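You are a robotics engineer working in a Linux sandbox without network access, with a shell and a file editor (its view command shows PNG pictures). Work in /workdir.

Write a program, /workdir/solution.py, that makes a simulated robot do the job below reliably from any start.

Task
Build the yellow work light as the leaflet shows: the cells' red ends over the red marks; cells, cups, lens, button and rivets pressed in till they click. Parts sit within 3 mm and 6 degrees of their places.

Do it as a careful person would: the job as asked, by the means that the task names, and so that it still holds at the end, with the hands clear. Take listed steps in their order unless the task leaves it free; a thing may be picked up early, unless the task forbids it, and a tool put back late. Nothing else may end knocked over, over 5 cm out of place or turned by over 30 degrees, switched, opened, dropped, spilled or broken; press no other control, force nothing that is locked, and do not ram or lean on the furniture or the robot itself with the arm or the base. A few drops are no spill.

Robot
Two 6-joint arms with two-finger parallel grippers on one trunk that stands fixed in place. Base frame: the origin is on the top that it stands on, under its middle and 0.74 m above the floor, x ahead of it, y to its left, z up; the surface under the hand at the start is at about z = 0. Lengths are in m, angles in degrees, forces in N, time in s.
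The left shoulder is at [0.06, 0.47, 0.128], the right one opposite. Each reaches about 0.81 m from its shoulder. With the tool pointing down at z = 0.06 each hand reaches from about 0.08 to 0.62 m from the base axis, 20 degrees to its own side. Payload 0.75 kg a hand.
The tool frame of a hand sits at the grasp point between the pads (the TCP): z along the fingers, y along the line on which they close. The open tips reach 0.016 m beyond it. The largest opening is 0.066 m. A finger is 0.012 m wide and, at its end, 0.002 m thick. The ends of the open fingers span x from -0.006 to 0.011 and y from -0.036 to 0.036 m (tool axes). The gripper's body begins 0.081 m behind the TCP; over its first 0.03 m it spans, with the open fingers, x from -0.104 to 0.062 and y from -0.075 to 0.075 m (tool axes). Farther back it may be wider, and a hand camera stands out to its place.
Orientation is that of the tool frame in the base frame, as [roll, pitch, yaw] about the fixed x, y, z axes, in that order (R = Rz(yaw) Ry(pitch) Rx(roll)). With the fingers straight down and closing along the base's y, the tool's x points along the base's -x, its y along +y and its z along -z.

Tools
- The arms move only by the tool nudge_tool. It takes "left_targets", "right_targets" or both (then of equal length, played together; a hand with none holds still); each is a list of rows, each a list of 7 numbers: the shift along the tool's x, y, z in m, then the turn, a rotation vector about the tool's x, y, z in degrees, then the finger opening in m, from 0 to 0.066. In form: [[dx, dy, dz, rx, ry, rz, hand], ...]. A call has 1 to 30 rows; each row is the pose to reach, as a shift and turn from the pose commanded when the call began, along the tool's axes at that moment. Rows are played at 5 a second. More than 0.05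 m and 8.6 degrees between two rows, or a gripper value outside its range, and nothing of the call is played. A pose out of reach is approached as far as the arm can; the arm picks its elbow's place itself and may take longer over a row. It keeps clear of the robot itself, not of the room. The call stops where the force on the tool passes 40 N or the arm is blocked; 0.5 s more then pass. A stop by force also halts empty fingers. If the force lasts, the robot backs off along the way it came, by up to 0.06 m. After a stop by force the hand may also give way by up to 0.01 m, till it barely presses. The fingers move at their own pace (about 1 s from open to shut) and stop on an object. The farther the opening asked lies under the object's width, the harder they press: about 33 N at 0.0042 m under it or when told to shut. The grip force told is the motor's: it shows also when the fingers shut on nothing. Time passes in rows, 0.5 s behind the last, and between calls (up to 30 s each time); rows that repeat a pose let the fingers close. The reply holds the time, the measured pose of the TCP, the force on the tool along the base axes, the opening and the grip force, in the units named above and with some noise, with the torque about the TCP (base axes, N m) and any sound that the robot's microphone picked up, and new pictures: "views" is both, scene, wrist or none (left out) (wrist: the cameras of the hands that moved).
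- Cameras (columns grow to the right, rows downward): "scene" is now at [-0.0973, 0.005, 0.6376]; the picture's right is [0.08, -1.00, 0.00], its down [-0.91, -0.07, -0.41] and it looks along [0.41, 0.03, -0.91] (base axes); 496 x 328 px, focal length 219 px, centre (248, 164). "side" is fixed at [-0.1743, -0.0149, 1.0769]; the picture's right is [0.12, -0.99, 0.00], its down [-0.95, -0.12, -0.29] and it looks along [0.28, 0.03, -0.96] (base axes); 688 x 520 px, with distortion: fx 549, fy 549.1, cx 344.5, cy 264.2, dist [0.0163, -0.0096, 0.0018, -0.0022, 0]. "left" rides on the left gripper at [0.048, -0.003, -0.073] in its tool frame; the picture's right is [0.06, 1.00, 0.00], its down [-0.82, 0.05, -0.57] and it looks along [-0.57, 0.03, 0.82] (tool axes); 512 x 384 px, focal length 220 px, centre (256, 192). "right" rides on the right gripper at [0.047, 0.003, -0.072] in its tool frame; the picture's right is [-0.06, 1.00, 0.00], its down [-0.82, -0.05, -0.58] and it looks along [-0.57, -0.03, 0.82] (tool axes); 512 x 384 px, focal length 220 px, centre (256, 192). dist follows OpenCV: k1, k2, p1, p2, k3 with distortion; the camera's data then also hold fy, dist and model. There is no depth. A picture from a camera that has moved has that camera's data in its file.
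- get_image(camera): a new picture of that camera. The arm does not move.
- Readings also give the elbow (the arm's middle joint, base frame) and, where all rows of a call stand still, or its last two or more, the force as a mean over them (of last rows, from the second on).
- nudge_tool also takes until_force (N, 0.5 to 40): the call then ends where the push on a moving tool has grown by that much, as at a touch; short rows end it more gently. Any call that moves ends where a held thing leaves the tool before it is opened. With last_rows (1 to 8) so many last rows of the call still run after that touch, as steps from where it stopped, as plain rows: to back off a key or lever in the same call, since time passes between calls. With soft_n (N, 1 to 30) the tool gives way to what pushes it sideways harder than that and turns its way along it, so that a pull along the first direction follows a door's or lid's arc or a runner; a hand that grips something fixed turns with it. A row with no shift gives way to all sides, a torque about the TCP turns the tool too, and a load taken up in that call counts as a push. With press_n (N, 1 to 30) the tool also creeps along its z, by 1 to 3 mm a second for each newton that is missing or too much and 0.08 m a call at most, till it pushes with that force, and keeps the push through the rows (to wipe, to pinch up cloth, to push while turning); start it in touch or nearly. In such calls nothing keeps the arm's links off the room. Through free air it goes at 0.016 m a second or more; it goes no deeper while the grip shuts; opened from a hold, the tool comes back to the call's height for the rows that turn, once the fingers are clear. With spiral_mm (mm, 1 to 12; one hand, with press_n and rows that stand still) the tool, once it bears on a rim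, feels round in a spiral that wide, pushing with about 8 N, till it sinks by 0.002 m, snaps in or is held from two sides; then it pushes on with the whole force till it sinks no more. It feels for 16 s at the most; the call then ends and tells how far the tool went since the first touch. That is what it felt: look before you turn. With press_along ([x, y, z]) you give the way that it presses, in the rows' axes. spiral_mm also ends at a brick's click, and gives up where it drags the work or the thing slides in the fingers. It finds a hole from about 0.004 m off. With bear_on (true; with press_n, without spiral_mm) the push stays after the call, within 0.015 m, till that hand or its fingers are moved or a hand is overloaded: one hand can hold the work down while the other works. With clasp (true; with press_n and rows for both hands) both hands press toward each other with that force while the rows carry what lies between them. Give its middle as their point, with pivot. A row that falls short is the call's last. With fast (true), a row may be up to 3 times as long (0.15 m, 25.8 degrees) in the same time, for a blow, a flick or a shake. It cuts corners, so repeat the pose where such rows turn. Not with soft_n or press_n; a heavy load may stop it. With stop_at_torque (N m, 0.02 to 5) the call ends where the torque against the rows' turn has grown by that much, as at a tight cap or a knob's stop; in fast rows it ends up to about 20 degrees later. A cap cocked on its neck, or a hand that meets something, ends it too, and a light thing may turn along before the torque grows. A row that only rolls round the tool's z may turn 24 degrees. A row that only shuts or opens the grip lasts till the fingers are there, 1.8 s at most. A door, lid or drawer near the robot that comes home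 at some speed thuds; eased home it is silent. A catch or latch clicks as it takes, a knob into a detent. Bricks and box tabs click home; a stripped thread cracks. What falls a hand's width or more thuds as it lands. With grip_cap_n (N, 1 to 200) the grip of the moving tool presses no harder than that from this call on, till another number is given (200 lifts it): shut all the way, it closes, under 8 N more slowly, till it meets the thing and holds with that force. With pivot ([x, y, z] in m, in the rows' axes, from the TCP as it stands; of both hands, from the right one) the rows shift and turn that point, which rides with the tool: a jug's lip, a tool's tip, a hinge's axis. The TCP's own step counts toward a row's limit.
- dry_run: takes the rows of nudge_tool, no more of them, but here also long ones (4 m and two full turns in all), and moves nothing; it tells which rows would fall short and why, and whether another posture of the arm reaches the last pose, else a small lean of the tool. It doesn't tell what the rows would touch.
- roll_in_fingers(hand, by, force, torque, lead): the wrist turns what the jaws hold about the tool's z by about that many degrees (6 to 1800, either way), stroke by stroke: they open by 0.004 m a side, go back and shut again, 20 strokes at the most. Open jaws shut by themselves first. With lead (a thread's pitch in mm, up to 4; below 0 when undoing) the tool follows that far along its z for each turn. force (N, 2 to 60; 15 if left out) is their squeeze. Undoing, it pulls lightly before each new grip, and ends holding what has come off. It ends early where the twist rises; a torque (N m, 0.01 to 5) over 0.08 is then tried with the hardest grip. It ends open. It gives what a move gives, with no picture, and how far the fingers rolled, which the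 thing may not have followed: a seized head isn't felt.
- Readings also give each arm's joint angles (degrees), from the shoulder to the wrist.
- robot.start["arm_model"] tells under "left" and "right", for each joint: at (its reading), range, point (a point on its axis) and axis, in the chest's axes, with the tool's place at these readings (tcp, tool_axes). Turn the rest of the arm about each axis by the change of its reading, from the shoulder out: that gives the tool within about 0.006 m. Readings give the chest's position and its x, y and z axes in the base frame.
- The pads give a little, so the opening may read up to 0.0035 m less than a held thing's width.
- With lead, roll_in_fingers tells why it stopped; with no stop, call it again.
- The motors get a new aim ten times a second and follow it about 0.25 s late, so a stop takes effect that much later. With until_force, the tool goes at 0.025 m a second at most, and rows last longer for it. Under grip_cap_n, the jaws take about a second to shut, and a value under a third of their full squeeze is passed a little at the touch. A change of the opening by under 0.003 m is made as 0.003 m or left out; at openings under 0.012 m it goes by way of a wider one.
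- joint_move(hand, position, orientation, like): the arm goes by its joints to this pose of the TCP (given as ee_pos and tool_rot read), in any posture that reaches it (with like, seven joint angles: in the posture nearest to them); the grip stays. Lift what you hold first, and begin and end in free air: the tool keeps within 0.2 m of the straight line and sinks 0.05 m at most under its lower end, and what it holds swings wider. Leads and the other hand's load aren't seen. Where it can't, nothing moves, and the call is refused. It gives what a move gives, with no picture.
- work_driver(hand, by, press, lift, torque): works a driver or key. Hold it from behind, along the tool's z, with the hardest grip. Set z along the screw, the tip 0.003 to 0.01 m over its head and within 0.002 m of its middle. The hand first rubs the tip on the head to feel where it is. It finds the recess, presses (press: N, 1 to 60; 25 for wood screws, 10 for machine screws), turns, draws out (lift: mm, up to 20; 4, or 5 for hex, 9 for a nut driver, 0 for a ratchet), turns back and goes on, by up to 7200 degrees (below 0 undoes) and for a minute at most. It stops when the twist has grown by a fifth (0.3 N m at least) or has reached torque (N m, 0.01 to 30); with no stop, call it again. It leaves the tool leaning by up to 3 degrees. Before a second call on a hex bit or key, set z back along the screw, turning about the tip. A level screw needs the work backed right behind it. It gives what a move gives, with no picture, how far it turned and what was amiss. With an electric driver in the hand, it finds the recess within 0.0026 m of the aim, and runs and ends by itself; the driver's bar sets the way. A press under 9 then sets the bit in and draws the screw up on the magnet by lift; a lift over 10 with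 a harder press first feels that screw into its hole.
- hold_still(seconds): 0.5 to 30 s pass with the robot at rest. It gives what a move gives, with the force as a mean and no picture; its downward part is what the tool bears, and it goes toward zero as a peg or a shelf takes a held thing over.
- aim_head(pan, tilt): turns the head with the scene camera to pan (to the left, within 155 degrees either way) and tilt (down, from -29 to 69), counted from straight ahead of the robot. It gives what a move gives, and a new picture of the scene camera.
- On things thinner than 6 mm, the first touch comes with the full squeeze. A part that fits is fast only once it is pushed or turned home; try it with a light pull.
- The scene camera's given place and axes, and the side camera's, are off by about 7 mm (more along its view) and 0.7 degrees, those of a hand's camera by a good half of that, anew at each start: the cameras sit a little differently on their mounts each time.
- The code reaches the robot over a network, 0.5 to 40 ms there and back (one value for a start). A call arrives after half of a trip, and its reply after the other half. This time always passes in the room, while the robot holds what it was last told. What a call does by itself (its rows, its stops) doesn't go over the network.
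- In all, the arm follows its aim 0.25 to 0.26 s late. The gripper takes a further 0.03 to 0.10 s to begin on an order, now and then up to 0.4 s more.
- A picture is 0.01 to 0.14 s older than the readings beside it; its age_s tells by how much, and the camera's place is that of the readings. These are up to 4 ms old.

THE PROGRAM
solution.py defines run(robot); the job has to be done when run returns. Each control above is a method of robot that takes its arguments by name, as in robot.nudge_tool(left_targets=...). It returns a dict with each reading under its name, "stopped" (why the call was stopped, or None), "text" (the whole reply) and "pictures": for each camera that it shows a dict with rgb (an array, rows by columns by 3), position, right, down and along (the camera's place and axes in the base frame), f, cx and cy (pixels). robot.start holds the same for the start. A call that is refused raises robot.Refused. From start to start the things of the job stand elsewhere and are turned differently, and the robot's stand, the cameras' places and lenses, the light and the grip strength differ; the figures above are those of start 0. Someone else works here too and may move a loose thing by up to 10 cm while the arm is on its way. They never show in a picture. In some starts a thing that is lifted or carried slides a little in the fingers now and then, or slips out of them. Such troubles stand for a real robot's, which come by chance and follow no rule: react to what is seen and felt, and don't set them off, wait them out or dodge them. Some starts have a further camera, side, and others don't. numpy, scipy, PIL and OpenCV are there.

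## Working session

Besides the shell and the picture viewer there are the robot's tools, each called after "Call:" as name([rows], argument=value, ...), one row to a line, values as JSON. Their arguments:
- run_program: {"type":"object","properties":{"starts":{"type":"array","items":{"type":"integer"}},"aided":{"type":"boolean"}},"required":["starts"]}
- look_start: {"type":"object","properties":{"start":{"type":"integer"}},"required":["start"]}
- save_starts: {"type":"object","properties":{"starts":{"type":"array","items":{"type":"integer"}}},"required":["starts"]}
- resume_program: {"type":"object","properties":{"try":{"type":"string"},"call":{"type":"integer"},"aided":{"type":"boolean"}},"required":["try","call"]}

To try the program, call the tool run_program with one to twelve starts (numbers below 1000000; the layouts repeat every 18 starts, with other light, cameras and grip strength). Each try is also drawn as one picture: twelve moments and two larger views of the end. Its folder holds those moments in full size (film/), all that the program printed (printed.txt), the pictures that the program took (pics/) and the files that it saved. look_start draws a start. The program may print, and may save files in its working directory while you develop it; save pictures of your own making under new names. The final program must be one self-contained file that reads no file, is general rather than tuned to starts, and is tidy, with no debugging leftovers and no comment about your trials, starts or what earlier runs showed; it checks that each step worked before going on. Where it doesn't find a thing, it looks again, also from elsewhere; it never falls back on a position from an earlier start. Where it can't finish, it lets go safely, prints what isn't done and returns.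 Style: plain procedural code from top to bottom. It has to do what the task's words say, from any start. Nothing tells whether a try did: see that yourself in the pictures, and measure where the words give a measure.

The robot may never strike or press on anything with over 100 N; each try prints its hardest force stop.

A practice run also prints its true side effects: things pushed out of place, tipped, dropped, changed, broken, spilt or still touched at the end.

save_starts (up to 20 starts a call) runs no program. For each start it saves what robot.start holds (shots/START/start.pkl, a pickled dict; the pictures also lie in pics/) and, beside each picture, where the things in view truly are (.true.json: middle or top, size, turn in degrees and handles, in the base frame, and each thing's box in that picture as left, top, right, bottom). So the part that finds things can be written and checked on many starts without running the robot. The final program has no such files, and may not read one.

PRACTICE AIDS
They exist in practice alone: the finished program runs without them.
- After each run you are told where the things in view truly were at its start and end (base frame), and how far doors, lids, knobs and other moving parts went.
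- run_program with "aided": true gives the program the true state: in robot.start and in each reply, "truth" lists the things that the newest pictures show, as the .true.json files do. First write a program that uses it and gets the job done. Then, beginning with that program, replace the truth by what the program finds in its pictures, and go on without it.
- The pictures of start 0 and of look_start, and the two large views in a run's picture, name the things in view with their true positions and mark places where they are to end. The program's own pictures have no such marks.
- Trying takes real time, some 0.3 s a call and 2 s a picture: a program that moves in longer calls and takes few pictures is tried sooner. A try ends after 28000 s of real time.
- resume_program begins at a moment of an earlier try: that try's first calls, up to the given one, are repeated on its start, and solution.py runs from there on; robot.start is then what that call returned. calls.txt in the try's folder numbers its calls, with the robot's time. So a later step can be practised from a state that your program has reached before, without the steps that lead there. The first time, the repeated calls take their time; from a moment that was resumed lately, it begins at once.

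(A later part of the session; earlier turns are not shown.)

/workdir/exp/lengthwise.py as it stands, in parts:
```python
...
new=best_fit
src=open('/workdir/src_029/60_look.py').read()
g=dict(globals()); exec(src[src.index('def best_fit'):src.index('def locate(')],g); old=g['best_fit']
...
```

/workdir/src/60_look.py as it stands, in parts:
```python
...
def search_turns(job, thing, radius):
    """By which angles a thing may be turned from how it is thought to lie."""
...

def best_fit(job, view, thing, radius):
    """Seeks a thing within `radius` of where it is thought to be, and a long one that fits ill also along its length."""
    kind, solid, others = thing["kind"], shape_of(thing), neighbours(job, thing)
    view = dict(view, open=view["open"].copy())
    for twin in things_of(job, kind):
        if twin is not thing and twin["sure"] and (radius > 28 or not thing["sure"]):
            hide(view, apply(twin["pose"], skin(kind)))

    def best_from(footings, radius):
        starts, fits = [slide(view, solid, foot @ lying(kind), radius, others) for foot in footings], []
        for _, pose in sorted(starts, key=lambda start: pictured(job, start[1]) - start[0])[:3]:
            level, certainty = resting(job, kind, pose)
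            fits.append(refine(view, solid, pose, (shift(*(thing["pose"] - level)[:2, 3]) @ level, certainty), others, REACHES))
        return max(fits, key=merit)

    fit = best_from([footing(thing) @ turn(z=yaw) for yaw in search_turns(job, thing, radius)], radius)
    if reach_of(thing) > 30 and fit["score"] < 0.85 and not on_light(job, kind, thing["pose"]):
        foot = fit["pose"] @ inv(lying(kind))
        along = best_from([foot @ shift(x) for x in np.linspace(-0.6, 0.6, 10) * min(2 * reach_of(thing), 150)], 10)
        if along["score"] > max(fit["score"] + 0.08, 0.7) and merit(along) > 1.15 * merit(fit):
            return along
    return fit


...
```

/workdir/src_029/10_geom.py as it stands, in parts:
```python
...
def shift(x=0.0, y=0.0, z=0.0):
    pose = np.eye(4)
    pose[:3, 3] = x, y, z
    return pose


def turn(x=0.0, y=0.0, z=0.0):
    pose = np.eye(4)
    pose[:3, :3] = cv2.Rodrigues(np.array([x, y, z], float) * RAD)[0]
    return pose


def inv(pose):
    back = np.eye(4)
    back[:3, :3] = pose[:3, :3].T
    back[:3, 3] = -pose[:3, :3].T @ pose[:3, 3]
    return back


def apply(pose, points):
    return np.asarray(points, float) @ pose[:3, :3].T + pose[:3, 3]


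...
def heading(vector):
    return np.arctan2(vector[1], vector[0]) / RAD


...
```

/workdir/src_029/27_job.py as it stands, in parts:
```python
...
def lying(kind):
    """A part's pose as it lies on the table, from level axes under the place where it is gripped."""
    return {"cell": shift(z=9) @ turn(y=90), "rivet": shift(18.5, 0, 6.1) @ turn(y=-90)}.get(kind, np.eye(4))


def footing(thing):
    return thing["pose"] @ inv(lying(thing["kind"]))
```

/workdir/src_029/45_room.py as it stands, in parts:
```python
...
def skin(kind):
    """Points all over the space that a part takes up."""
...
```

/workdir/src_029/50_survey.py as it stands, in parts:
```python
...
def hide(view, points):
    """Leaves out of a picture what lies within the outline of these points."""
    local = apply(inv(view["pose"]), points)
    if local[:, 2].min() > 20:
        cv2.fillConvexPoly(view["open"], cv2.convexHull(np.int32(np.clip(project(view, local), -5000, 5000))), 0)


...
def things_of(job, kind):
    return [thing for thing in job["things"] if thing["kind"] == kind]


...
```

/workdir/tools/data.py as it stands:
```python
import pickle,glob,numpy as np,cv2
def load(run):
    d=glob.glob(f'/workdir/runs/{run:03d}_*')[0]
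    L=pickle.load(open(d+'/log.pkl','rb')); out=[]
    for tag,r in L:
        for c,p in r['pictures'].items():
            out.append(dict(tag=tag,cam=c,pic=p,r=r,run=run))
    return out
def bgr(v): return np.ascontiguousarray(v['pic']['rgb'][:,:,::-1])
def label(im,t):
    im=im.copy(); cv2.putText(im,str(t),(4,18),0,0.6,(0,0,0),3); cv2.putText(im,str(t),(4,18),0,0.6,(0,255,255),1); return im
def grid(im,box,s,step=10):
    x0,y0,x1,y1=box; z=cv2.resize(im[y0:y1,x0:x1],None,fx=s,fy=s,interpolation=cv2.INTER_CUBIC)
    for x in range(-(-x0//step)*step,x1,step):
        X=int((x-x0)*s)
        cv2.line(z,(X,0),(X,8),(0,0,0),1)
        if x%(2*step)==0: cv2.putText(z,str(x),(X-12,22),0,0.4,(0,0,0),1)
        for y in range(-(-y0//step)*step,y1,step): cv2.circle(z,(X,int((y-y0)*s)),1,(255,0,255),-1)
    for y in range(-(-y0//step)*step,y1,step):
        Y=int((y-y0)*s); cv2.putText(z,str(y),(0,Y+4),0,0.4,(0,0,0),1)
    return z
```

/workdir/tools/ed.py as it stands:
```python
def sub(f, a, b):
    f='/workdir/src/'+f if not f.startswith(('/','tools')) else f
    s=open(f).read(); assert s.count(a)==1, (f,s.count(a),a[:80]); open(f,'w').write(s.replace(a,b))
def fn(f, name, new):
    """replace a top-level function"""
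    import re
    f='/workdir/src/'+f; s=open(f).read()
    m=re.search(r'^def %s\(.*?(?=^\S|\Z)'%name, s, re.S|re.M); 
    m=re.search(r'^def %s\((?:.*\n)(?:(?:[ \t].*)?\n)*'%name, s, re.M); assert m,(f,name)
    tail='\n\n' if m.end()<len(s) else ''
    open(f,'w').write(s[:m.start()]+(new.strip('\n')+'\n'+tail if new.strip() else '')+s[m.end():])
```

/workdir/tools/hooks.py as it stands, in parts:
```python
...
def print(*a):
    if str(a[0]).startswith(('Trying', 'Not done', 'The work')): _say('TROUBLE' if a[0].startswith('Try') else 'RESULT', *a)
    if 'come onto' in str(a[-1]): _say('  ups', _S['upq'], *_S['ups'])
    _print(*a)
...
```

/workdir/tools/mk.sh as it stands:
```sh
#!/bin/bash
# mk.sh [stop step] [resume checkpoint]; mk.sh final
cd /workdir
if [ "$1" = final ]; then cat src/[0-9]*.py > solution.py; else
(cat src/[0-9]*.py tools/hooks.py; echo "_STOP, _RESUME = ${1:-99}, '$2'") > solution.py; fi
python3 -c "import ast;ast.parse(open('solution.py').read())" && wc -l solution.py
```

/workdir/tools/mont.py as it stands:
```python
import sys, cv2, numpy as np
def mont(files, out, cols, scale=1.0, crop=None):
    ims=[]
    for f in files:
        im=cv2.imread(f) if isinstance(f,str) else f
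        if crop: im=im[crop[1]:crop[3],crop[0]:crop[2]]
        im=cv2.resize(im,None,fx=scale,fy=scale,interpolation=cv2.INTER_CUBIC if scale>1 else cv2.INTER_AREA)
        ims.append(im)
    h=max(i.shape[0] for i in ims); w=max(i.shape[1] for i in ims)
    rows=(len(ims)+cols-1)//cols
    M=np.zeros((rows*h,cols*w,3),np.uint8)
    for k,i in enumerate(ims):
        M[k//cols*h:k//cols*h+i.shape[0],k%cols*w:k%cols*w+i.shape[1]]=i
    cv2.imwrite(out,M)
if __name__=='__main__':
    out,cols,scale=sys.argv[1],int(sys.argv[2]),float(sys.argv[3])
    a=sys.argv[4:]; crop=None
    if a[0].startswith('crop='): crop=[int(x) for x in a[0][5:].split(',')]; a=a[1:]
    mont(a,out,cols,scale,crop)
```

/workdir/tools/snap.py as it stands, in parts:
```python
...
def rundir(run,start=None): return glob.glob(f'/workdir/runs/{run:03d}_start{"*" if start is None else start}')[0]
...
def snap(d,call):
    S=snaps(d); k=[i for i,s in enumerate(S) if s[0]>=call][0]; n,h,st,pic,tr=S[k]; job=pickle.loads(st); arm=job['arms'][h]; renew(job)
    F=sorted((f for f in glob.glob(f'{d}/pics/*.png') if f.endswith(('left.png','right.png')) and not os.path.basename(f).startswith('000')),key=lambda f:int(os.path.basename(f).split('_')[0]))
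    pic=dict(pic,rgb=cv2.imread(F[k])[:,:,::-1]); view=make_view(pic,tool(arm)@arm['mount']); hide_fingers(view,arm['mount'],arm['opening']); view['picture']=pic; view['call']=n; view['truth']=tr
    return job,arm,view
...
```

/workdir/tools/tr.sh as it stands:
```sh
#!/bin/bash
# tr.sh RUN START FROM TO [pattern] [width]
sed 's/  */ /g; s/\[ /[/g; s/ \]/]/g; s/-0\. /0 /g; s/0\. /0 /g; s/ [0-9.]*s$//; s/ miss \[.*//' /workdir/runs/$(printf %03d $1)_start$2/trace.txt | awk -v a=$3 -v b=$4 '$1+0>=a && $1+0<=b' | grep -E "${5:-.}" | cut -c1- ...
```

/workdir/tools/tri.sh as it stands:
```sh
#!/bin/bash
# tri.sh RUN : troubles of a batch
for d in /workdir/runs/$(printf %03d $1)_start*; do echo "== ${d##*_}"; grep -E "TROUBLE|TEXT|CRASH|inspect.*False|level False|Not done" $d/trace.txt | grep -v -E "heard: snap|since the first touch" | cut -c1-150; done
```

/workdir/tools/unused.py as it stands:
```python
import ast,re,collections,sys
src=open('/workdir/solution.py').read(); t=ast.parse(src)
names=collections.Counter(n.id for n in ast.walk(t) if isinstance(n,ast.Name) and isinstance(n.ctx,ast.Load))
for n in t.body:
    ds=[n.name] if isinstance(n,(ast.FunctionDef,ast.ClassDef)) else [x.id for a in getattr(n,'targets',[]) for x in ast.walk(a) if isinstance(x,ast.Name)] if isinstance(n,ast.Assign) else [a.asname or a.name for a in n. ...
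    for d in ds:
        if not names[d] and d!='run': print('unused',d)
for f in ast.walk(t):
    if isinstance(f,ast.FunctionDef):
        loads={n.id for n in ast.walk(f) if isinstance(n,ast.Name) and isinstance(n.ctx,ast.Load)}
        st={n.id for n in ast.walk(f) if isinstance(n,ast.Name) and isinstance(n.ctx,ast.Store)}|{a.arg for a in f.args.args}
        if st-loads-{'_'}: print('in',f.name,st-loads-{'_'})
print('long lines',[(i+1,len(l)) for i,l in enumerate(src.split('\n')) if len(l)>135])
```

```bash
cd /workdir; tools/tri.sh 30; grep -h "DONE cell" runs/030_start134/trace.txt runs/030_start140/trace.txt | cut -c1-220
```

```text
== start131
== start132
110   216 TROUBLE Trying again: the cell is not in the fingers
111   217    TEXT stopped in row 1 (left hand): the held thing left the tool; the commanded pose is now the measured one
111   217 TROUBLE Trying again: stopped in row 1 (left hand): the held thing left the tool; the commanded pose is now the measured one
148   282 TROUBLE Trying again: the switch has moved
== start133
108   219 TROUBLE Trying again: the switch has moved
397   713  inspect rivet False
572  1020  inspect rivet False
584  1050  inspect rivet False
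596  1078  inspect rivet False
== start134
523   955 TROUBLE Trying again: the rivet is not in the fingers
== start135
250   448 TROUBLE Trying again: the cup has moved
297   521    TEXT stopped in row 9 (right hand): the held thing left the tool; the commanded pose is now the measured one
297   521 TROUBLE Trying again: stopped in row 9 (right hand): the held thing left the tool; the commanded pose is now the measured one
== start136
== start137
361   640 TROUBLE Trying again: the front has moved
== start138
== start139
 41    94    TEXT stopped in row 3 (left hand): the held thing left the tool; the commanded pose is now the measured one
 41    94 TROUBLE Trying again: stopped in row 3 (left hand): the held thing left the tool; the commanded pose is now the measured one
== start140
406   728 TROUBLE Trying again: the fingers did not get round the rivet
504   927 TROUBLE Trying again: the rivet has moved
== start141
137   275 TROUBLE Trying again: the cell has moved
== start142
128   249 DONE cell by hand [0.4 0.3 0.3] back [0.249, -0.043, 0.022] 15.0 | cell[-58.9   0.3  13. ] y0 t2
162   309 DONE cell by hand [-0.1  0.5  0.1] back [0.25, -0.043, 0.022] 15.0 | cell[13.6  0.5 13. ] y0 t0; cell[-58.9   0.3  13. ] y0 t2
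100   205 DONE cell by hand [0.4 0.6 0.1] back [0.236, 0.033, 0.022] 165.0 | cell[-58.9  -0.3  13. ] y0 t0
133   264 DONE cell by hand [-0.1  0.3 -0.4] back [0.237, 0.033, 0.022] 165.0 | cell[-58.9  -0.3  13. ] y0 t0; cell[14.6 -0.2 13. ] y0 t3
```

```bash
cd /workdir; tools/tr.sh 30 133 390 402 "" 170;  tools/tr.sh 30 133 565 625 "" 170; echo; tools/tr.sh 30 135 290 325 "" 170; echo; tools/tr.sh 30 140 395 425 "" 170;  tools/tr.sh 30 134 515 535 "" 170
```

```text
391 703 track [1.3 0.2 0.2 0 0.1 0.]
391 703 DONE button by hand [-0.8 0.5 0.6] back [0.272, 0.1, 0.022] -79.0 | cup[0 0 36.] y-169 t0; cup[-34.5 0.6 36.] y-44 t0; cup[33.7 0.6 36.] y-20 t0; lens[-16.1 1.1 5
391 703 STEP 11 rivet
393 707 fit rivet r28 s0.45 n17 step [6. -25. 23.8 -89.7 0 0.] at [204.8 405.8 6. -89.7]
393 707 fit rivet r28 s0.45 n17 step [6. -25. 23.8 -89.7 0 0.] at [204.8 405.8 6. -89.7]
395 710 fit rivet r50 s0.45 n13 step [5.9 -25.2 23.3 -88. 0 0.] at [204.8 405.6 5.9 -88.]
395 710 fit rivet r28 s0.45 n13 step [5.9 -25.2 23.3 -88. 0 0.] at [204.8 405.6 5.9 -88.]
397 713 fit rivet r110 s0.46 n11 step [6. -3.1 6.7 13.3 0 0.] at [204. 404.9 6. 13.3]
397 713 fit rivet r28 s0.47 n12 step [6. -25.3 23. -86.7 0 0.] at [204.7 405.4 6. -86.7]
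397 713 inspect rivet False
397 713 STEP 11 rivet
399 718 fit rivet r28 s0.94 n39 step [0.1 6.8 26.7 113. 0 0.] at [315.6 233.5 0.1 113.]
399 718 inspect rivet True
399 718 plan rivet cost 12.1 left open 23.2 tool [316.7 230.9 20 -180 30 -67.] -> [223.3 199.7 59.2 -179.6 -59.8 -63.8]
566 1006 stock leaf [496.8 104.5 0.] back(269,96) stand(237,315) rivet(586,-120)
568 1011 fit rivet r28 s0.29 n10 step [0 5.5 -0.7 -10.5 0 0.] at [587.2 -111.5 0 -10.5]
568 1011 fit rivet r28 s0.29 n10 step [0 5.5 -0.7 -10.5 0 0.] at [587.2 -111.5 0 -10.5]
570 1017 fit rivet r50 s0.33 n8 step [0 7.3 77.7 -164.7 0 -0.] at [544.8 -108.2 0.1 -164.7]
570 1017 fit rivet r28 s0.30 n8 step [0 7.4 26.9 -165.3 0 0.] at [595.6 -108.2 0 -165.3]
572 1020 fit rivet r110 s0.45 n11 step [0.2 43.4 112.2 99.7 0 0.] at [495.6 -95.1 0.2 99.7]
572 1020 fit rivet r28 s0.31 n8 step [0 7.5 18.1 -165.1 0 -0.] at [604.5 -108.1 0 -165.1]
572 1020 inspect rivet False
572 1020 STEP 14 rivet
576 1032 stock leaf [496.8 104.5 0.] back(269,96) stand(237,315) rivet(15,5)
578 1037 fit rivet r28 s0.28 n11 step [0.3 -46.3 48.2 -95.7 0 -0.] at [-12.9 -22.9 0.3 -95.7]
578 1037 fit rivet r28 s0.28 n11 step [0.3 -46.3 48.2 -95.7 0 -0.] at [-12.9 -22.9 0.3 -95.7]
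580 1042 fit rivet r50 s0.51 n13 step [0 -50.9 19.2 -131.9 0 -0.] at [26.6 -32.1 0 -131.9]
580 1042 fit rivet r28 s0.43 n10 step [0 -44.5 11.1 -117.2 0 -0.] at [30.9 -23.1 0 -117.2]
582 1046 fit rivet r110 s0.60 n15 step [0.1 -55.4 12.9 -112.6 0 -0.] at [27.7 -33.3 0.1 -112.6]
584 1050 fit rivet r28 s0.44 n14 step [0 -8.1 -1.3 -13.8 0 0.] at [23.6 -33.6 0 -126.4]
584 1050 inspect rivet False
584 1050 STEP 14 rivet
586 1054 stock leaf [496.8 104.5 0.] back(269,96) stand(237,315) rivet(21,-5)
590 1064 fit rivet r28 s0.11 n4 step [0.3 32.5 62.2 150.5 0 0.] at [-6.5 18.3 0.3 150.5]
590 1064 fit rivet r28 s0.11 n4 step [0.3 32.5 62.2 150.5 0 0.] at [-6.5 18.3 0.3 150.5]
592 1070 fit rivet r50 s0.54 n13 step [0.1 55.1 23.8 114.5 0 0.] at [23.5 33.2 0.1 114.5]
592 1070 fit rivet r28 s0.44 n11 step [0 -31.8 25.7 -131. 0 -0.] at [26. -22.9 0 -131.]
594 1073 fit rivet r110 s0.59 n15 step [0.1 69.7 73.1 165. 0 0.] at [-15.7 59.8 0.1 165.]
596 1078 fit rivet r28 s0.43 n18 step [-0.2 21.2 52.4 160.8 0 0.] at [-3.7 40.9 -0.1 -34.2]
596 1078 inspect rivet False
596 1078 STEP 14 rivet
599 1085 stock leaf [496.8 104.5 0.] back(269,96) stand(237,315) rivet(223,303)
601 1089 fit rivet r28 s0.27 n9 step [6. -9.6 35.2 180 0 -0.] at [224.9 293.5 6. 180.]
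601 1089 fit rivet r28 s0.27 n9 step [6. -9.6 35.2 180 0 -0.] at [224.9 293.5 6. 180.]
603 1092 fit rivet r50 s0.30 n7 step [6.1 -15.2 -6.8 -151.4 0 -0.] at [264.6 296.7 6.1 -151.4]
603 1092 fit rivet r28 s0.32 n6 step [6. -7.3 27.5 103.4 0 0.] at [218.4 277.7 6. 103.4]
605 1095 fit rivet r110 s0.96 n22 step [6.4 91.6 16.7 -2.6 0 0.] at [206.4 395.5 6.4 -2.6]
607 1099 fit rivet r28 s0.97 n37 step [0 -0.2 -0.8 -0.4 0 -0.] at [207.2 395.4 6.4 -3.]
607 1099 inspect rivet True
607 1099 plan rivet cost inf
607 1099 plan rivet cost 3.8 left open 23.2 tool [210.7 395.2 24.2 -180 0 177.] -> [353.5 360 17.8 180 0 180.]
610 1109 fit rivet r9 s0.90 n51 step [0.9 0.2 0.5 -0.1 0 -0.] at [206.6 395.7 7.4 -3.1]
610 1109 align 0 from [1.1 -0.1 -1. -0.1 0 0.1] to [1.1 -0.1 -1. -0.1 0 0.1] trim [-18 -8 6 9 2 -25]
614 1114 sink -0.3,0.5,14.0/5 -0.1,0.4,8.5/6 0.3,0.1,2.9/6 -0.1,0.1,-0.5/6
615 1116 grip 11.0 32.9
617 1117 hold False step [0 0 0 0 0 -0.] open 11.0
619 1121 hold True step [0 -0.1 0 0 0 -0.] open 11.0
620 1123 align 0 from [0.1 0.9 -0.1 0.2 0.1 -0.3] to [0.1 0.9 -0.1 0.2 0.1 -0.3] trim [-4 -6 7 -15 -15 -13]
623 1127 sink -0.2,0.5,6.4/6 0.5,0.3,3.3/19 1.1,-0.5,2.5/21

293 515 sink -0.1,-0.0,19.2/5 0.4,-0.0,12.9/5 0.5,-0.0,7.7/5 0.2,0.5,1.3/5 0.2,0.2,0.3/5
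294 516 grip 55.1 32.5
296 518 hold True step [-0.1 0 0.2 0 -0.1 0.1] open 55.1
297 521 TEXT stopped in row 9 (right hand): the held thing left the tool; the commanded pose is now the measured one
297 521 TROUBLE Trying again: stopped in row 9 (right hand): the held thing left the tool; the commanded pose is now the measured one
300 525 STEP 8 front
302 527 reset right [1 -8 3 -2 -15 2]
304 531 fit front r28 s0.09 n39 step [6. -1. -0.3 0 0 -7.9] at [345.9 -359.3 -0.3 -177.1]
304 531 fit front r28 s0.09 n39 step [6. -1. -0.3 0 0 -7.9] at [345.9 -359.3 -0.3 -177.1]
306 534 fit front r50 s0.84 n193 step [13.3 42.3 -0.5 0.1 0 -11.3] at [346.9 -403.3 -0.5 179.5]
308 537 fit front r28 s0.86 n368 step [0.4 0 0.5 -0.1 -0.1 0.1] at [346.5 -403.3 0 179.5]
308 537 inspect front True
308 537 plan front cost 2.4 right open 66 tool [350 -403.3 35. -180 0 179.5] -> [188.8 -85.1 48.4 179.6 0 -83.7]
311 545 fit front r9 s0.83 n244 step [-0.3 -0.2 -0.2 0 -0.1 -0.] at [346.8 -403.1 -0.2 179.5]
311 545 align 0 from [-0.2 -0.1 0.8 0.1 -0.3 -0.1] to [-0.2 -0.1 0.8 0.1 -0.3 -0.1] trim [3 14 -5 -7 11 -2]
315 550 sink 0.4,0.0,19.6/6 -0.2,0.0,13.6/6 0.3,0.1,7.2/6 -0.5,0.1,0.4/3
316 552 grip 55.1 32.8
318 554 hold True step [0 -0.1 0.2 -0.1 -0.1 0.2] open 55.1
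320 559 fit back r10 s0.74 n157 step [0.4 0.2 0.5 0.3 -0.4 0.1] at [189. -89. 0.2 -83.6]
320 559 sight [51. -60.] doubt 0.63 foreseen 0.58
323 565 hold True step [0 0 0 0 0 0.] open 55.1
323 565 track [0 0 0 0 0 0.]
323 565 align 0 from [-0.2 -0.2 -0.3 0.2 0 0.1] to [-0.2 -0.2 -0.3 0.2 0 0.1] trim [-2 10 -16 0 17 6]

396 710 track [-0.1 -0.1 0.2 0 0 -0.]
396 710 DONE button by hand [-0.7 0.3 0.9] back [0.236, 0.035, 0.022] 164.0 | cup[34.2 0.4 36.] y-103 t0; cup[0 0 36.] y62 t0; cup[-68.4 -0.9 36.] y150 t0; lens[-16.8 0.4
396 710 STEP 11 rivet
398 713 fit rivet r28 s0.84 n28 step [5.8 -23.6 24.9 -95.8 0 0.] at [188.9 232.6 5.8 -95.8]
398 713 inspect rivet True
398 713 plan rivet cost 17.6 left open 23.2 tool [189.2 235.4 25.7 -180 30 84.2] -> [340.6 37.5 59. -179.8 -59.8 -136.3]
401 721 fit rivet r9 s0.44 n29 step [0.3 -0.4 1.3 0.5 0.1 -0.] at [188.5 233.9 6.1 -95.2]
402 723 align 1 from [1.6 -1.2 0.4 -0.2 0 -0.6] to [1. 0.5 0.7 0.2 -0.3 0.4] trim [-18 20 12 -42 -2 37]
405 727 sink -0.2,-1.7,11.9/4 -0.0,-1.1,6.5/6 0.9,-1.9,5.8/27
406 728 TROUBLE Trying again: the fingers did not get round the rivet
408 731 STEP 11 rivet
410 734 fit rivet r28 s0.86 n31 step [-0.1 -0.8 -1.5 0 0 0.] at [187.5 232.4 6. -95.2]
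410 734 inspect rivet True
410 734 plan rivet cost inf
410 734 plan rivet cost 8.5 left open 23.2 tool [187.2 228.9 23.8 -180 0 84.8] -> [131.8 157. 17.8 180 0 120.]
413 744 fit rivet r9 s0.72 n38 step [0 0.2 0.6 0.7 0 -0.] at [187.6 233. 6. -94.6]
414 746 align 1 from [0.6 -1.2 -0.2 0 0.1 -1.] to [-0.2 0.3 -0.2 0.1 0.1 -0.] trim [-7 -9 12 6 -1 -36]
418 752 sink -0.0,0.1,14.0/4 -0.1,0.9,7.4/5 1.1,0.4,2.3/7 1.2,0.2,2.0/14
419 753 grip 12.0 31.6
421 755 hold False step [0 0 0 0 0 -0.] open 10.8
423 759 hold True step [0.9 0.1 0.3 0 -0.1 0.] open 10.8
424 761 align 0 from [1.4 -0.6 -0.3 0 0 -0.] to [1.4 -0.6 -0.3 0 0 -0.] trim [-14 -12 11 -2 2 -15]
517 944 fit rivet r9 s0.63 n36 step [-0.3 -0.5 1.8 -0.9 0 -0.] at [182.2 243.3 -0.2 100.3]
519 950 align 2 from [-1.1 0.4 -5.2 -0.4 -0.2 0.9] to [0.3 1. 2.1 0.2 -0.1 -0.] trim [-10 -35 -5 34 -13 -15]
522 954 sink 0.2,0.1,12.0/5 -0.0,-0.9,5.0/4 0.2,-0.3,0.4/4
523 955 grip 0.0 24.3
523 955 TROUBLE Trying again: the rivet is not in the fingers
526 959 STEP 12 rivet
530 970 fit rivet r28 s0.96 n43 step [0.3 4.1 -7.2 9.7 0 0.] at [180 250.5 0.3 109.9]
530 970 fit rivet r28 s0.91 n41 step [0 1.2 3.3 1.6 0 -0.] at [129.8 225.2 0 38.1]
530 970 inspect rivet True
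530 970 plan rivet cost 17.6 left open 23.2 tool [184.2 248.1 21.5 166.2 29.3 -76.9] -> [147.8 -29.4 57.3 -179.5 -60.4 -73.9]
534 981 fit rivet r9 s0.79 n56 step [0.6 0.4 0.4 -0.3 0 -0.] at [179.6 249.9 0.9 109.6]
534 981 align 0 from [-0.3 0.4 -1.2 0 -0.1 0.5] to [-0.3 0.4 -1.2 0 -0.1 0.5] trim [2 8 -9 8 16 11]
```

```bash
cd /workdir; H=260 python3 tools/snap.py 30 133 1.5 393 395 397 605
```

```text
(no output)
```

View /workdir/v/a.png

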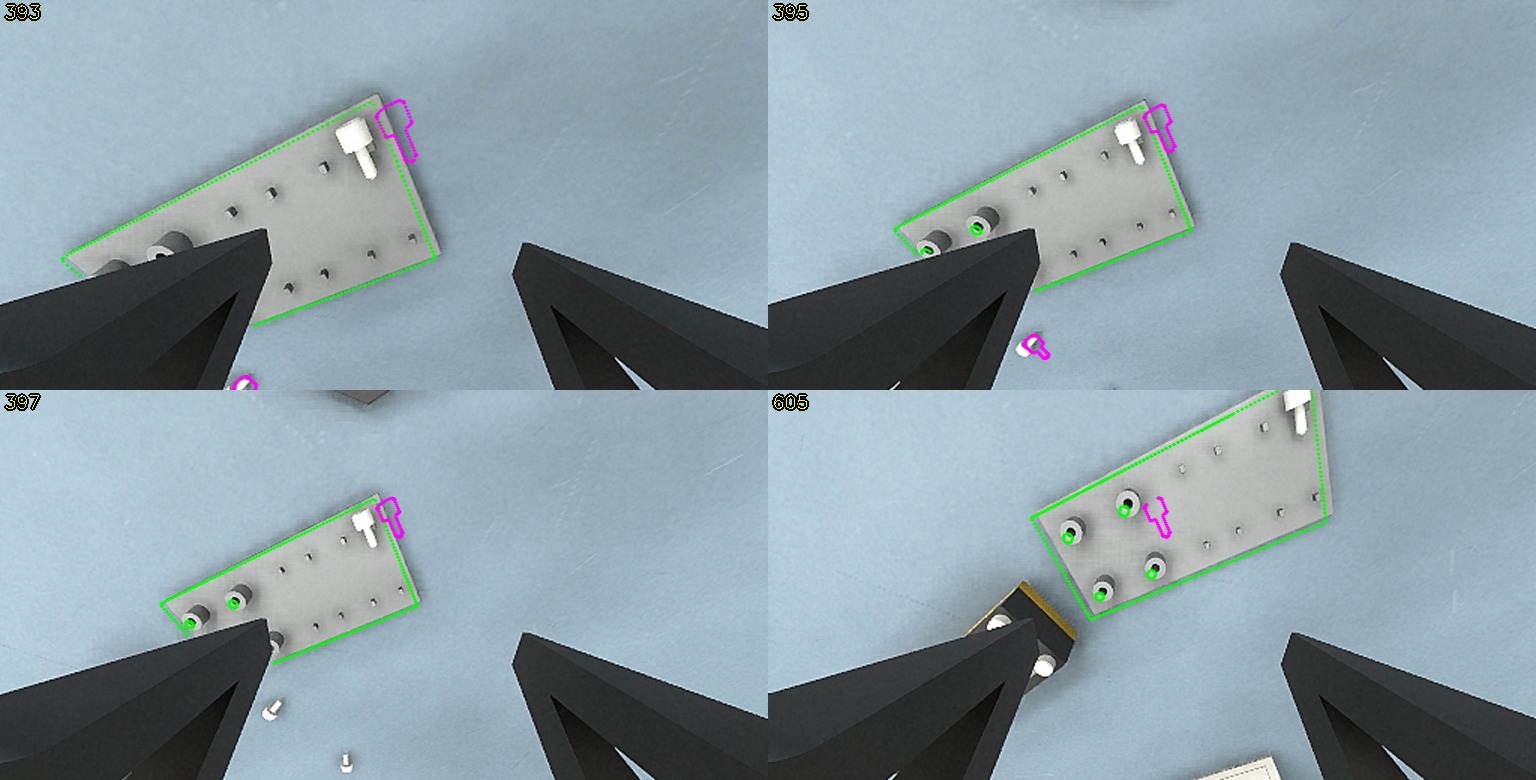

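```bash
cd /workdir; python3 - <<'E'
exec(open('/workdir/tools/ed.py').read())
sub('60_look.py','''    view = dict(view, open=view["open"].copy())
    for twin in things_of(job, kind):
        if twin is not thing and twin["sure"] and (radius > 28 or not thing["sure"]):
            hide(view, apply(twin["pose"], skin(kind)))
''','''    view, feet = dict(view, open=view["open"].copy()), [footing(thing)]
    if radius > 28 or not thing["sure"]:
        for twin in things_of(job, kind):
            if twin is not thing and twin["sure"]:
                hide(view, apply(twin["pose"], skin(kind)))
        if kind == "rivet":
            feet += onto_stand(job, feet[0], radius + 10)
''')
sub('60_look.py','''    fit = best_from([footing(thing) @ turn(z=yaw) for yaw in search_turns(job, thing, radius)], radius)
''','''    fit = best_from([foot @ turn(z=yaw) for foot in feet for yaw in search_turns(job, thing, radius)], radius)
''')
sub('60_look.py','''def best_fit(job, view, thing, radius):''','''def onto_stand(job, foot, farthest):
    """The nearest footing well within a stand's edges, if it is near. On that grey, white has other edges than on the mat."""
    moves = [apply(stand["pose"], np.clip(apply(inv(stand["pose"]), foot[:3, 3]), (-72, -22, 6), (72, 22, 6))) - foot[:3, 3]
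             for stand in things_of(job, "stand")]
    return [shift(*move) @ foot for move in moves if 3 < np.linalg.norm(move) < farthest]


def best_fit(job, view, thing, radius):''')
E
cat > exp/t1.py <<'E'
exec(open('/workdir/tools/snap.py').read().split("if __name__")[0])
d=rundir(30,133)
for c,r in ((393,28),(395,50),(397,110),(601,28),(603,50),(605,110)):
    job,arm,view=snap(d,c); t=min(things_of(job,'rivet'),key=lambda t:np.linalg.norm(t['pose'][:2,3]-(205,400)))
    f=best_fit(job,view,t,r); F=f['pose']@inv(lying('rivet')); print(c,footing(t)[:3,3],'%.2f %.0f'%(f['score'],f['count']),F[:3,3],heading(F[:,0]),[s['sure'] for s in things_of(job,'stand')])
E
python3 exp/t1.py
```

```text
393 [210.23 412.24   0.  ] 0.93 35 [207.39 395.58   6.29] -3.178373953757539 [True]
395 [210.23 412.24   0.  ] 0.88 24 [207.55 395.33   5.94] -3.112909001532651 [True]
397 [210.23 412.24   0.  ] 0.91 22 [207.4  395.35   5.94] -2.894773717536949 [True]
601 [223.04 303.05   0.  ] 0.23 5 [217.94 277.34   5.98] 100.9494964517675 [True]
603 [223.04 303.05   0.  ] 0.58 11 [255.16 287.64   6.16] -43.20496679318218 [True]
605 [223.04 303.05   0.  ] 0.96 22 [206.37 395.48   6.41] -2.5948221862748864 [True]
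```

```bash
cd /workdir; python3 - <<'E'
import glob,re
for d in sorted(glob.glob('runs/0[12][0-9]_start*')+glob.glob('runs/03*_start*')):
    try: L=open(d+'/trace.txt').read().split('\n')
    except Exception: continue
    if int(d[5:8])<18: continue
    kind=None; lastgrip=0; res=[l for l in L if 'RESULT' in l]
    for i,l in enumerate(L):
        m=re.search(r' plan (\w+) cost [\d.]+ ',l)
        if m: kind=m[1]
        if re.search(r'  grip [\d.]+',l): lastgrip=int(l.split()[0])
        if 'TEXT' in l and 'left the tool' in l:
            nxt=[x for x in L[i:i+40] if 'inspect' in x][:1]
            print(d[5:],kind,'calls after grip',int(l.split()[0])-lastgrip,re.search(r'row \d+',l)[0],'|',nxt[0].split()[2:] if nxt else '', '|',res[0].split('RESULT')[1][:30] if res else None)
E
```

```text
018_start44 back calls after grip 2 row 1 | ['inspect', 'cell', 'True'] |  The work light is built.
018_start48 strip calls after grip 3 row 5 | ['inspect', 'strip', 'True'] |  Not done: cell, switch, strip
018_start53 back calls after grip 3 row 13 | ['inspect', 'cell', 'True'] |  The work light is built.
018_start53 cell calls after grip 1 row 3 | ['inspect', 'cell', 'True'] |  The work light is built.
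022_start77 strip calls after grip 3 row 9 | ['inspect', 'strip', 'True'] |  The work light is built.
023_start88 cell calls after grip 3 row 8 | ['inspect', 'cell', 'True'] |  The work light is built.
023_start98 strip calls after grip 86 row 4 | ['inspect', 'strip', 'True'] |  Not done: strip, cup, cup, cu
023_start98 strip calls after grip 91 row 9 |  |  Not done: strip, cup, cup, cu
024_start99 lens calls after grip 3 row 7 | ['inspect', 'lens', 'True'] |  The work light is built.
027_start109 lens calls after grip 3 row 9 | ['inspect', 'lens', 'False'] |  The work light is built.
027_start112 strip calls after grip 2 row 1 | ['inspect', 'strip', 'False'] |  The work light is built.
027_start112 strip calls after grip 3 row 13 | ['inspect', 'strip', 'True'] |  The work light is built.
027_start112 lens calls after grip 1 row 3 | ['inspect', 'lens', 'True'] |  The work light is built.
027_start114 lens calls after grip 1 row 3 | ['inspect', 'lens', 'True'] |  The work light is built.
029_start121 lens calls after grip 1 row 3 | ['inspect', 'lens', 'True'] |  The work light is built.
029_start121 lens calls after grip 3 row 1 | ['inspect', 'lens', 'True'] |  The work light is built.
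029_start122 strip calls after grip 1 row 3 | ['inspect', 'strip', 'True'] |  The work light is built.
030_start132 cell calls after grip 2 row 1 | ['inspect', 'cell', 'True'] |  The work light is built.
030_start135 front calls after grip 3 row 9 | ['inspect', 'front', 'True'] |  The work light is built.
030_start139 lens calls after grip 1 row 3 | ['inspect', 'lens', 'True'] |  The work light is built.
```

```bash
cd /workdir; tools/mk.sh final; python3 tools/unused.py; tools/mk.sh
```

```text
2086 solution.py
long lines []
2203 solution.py
```

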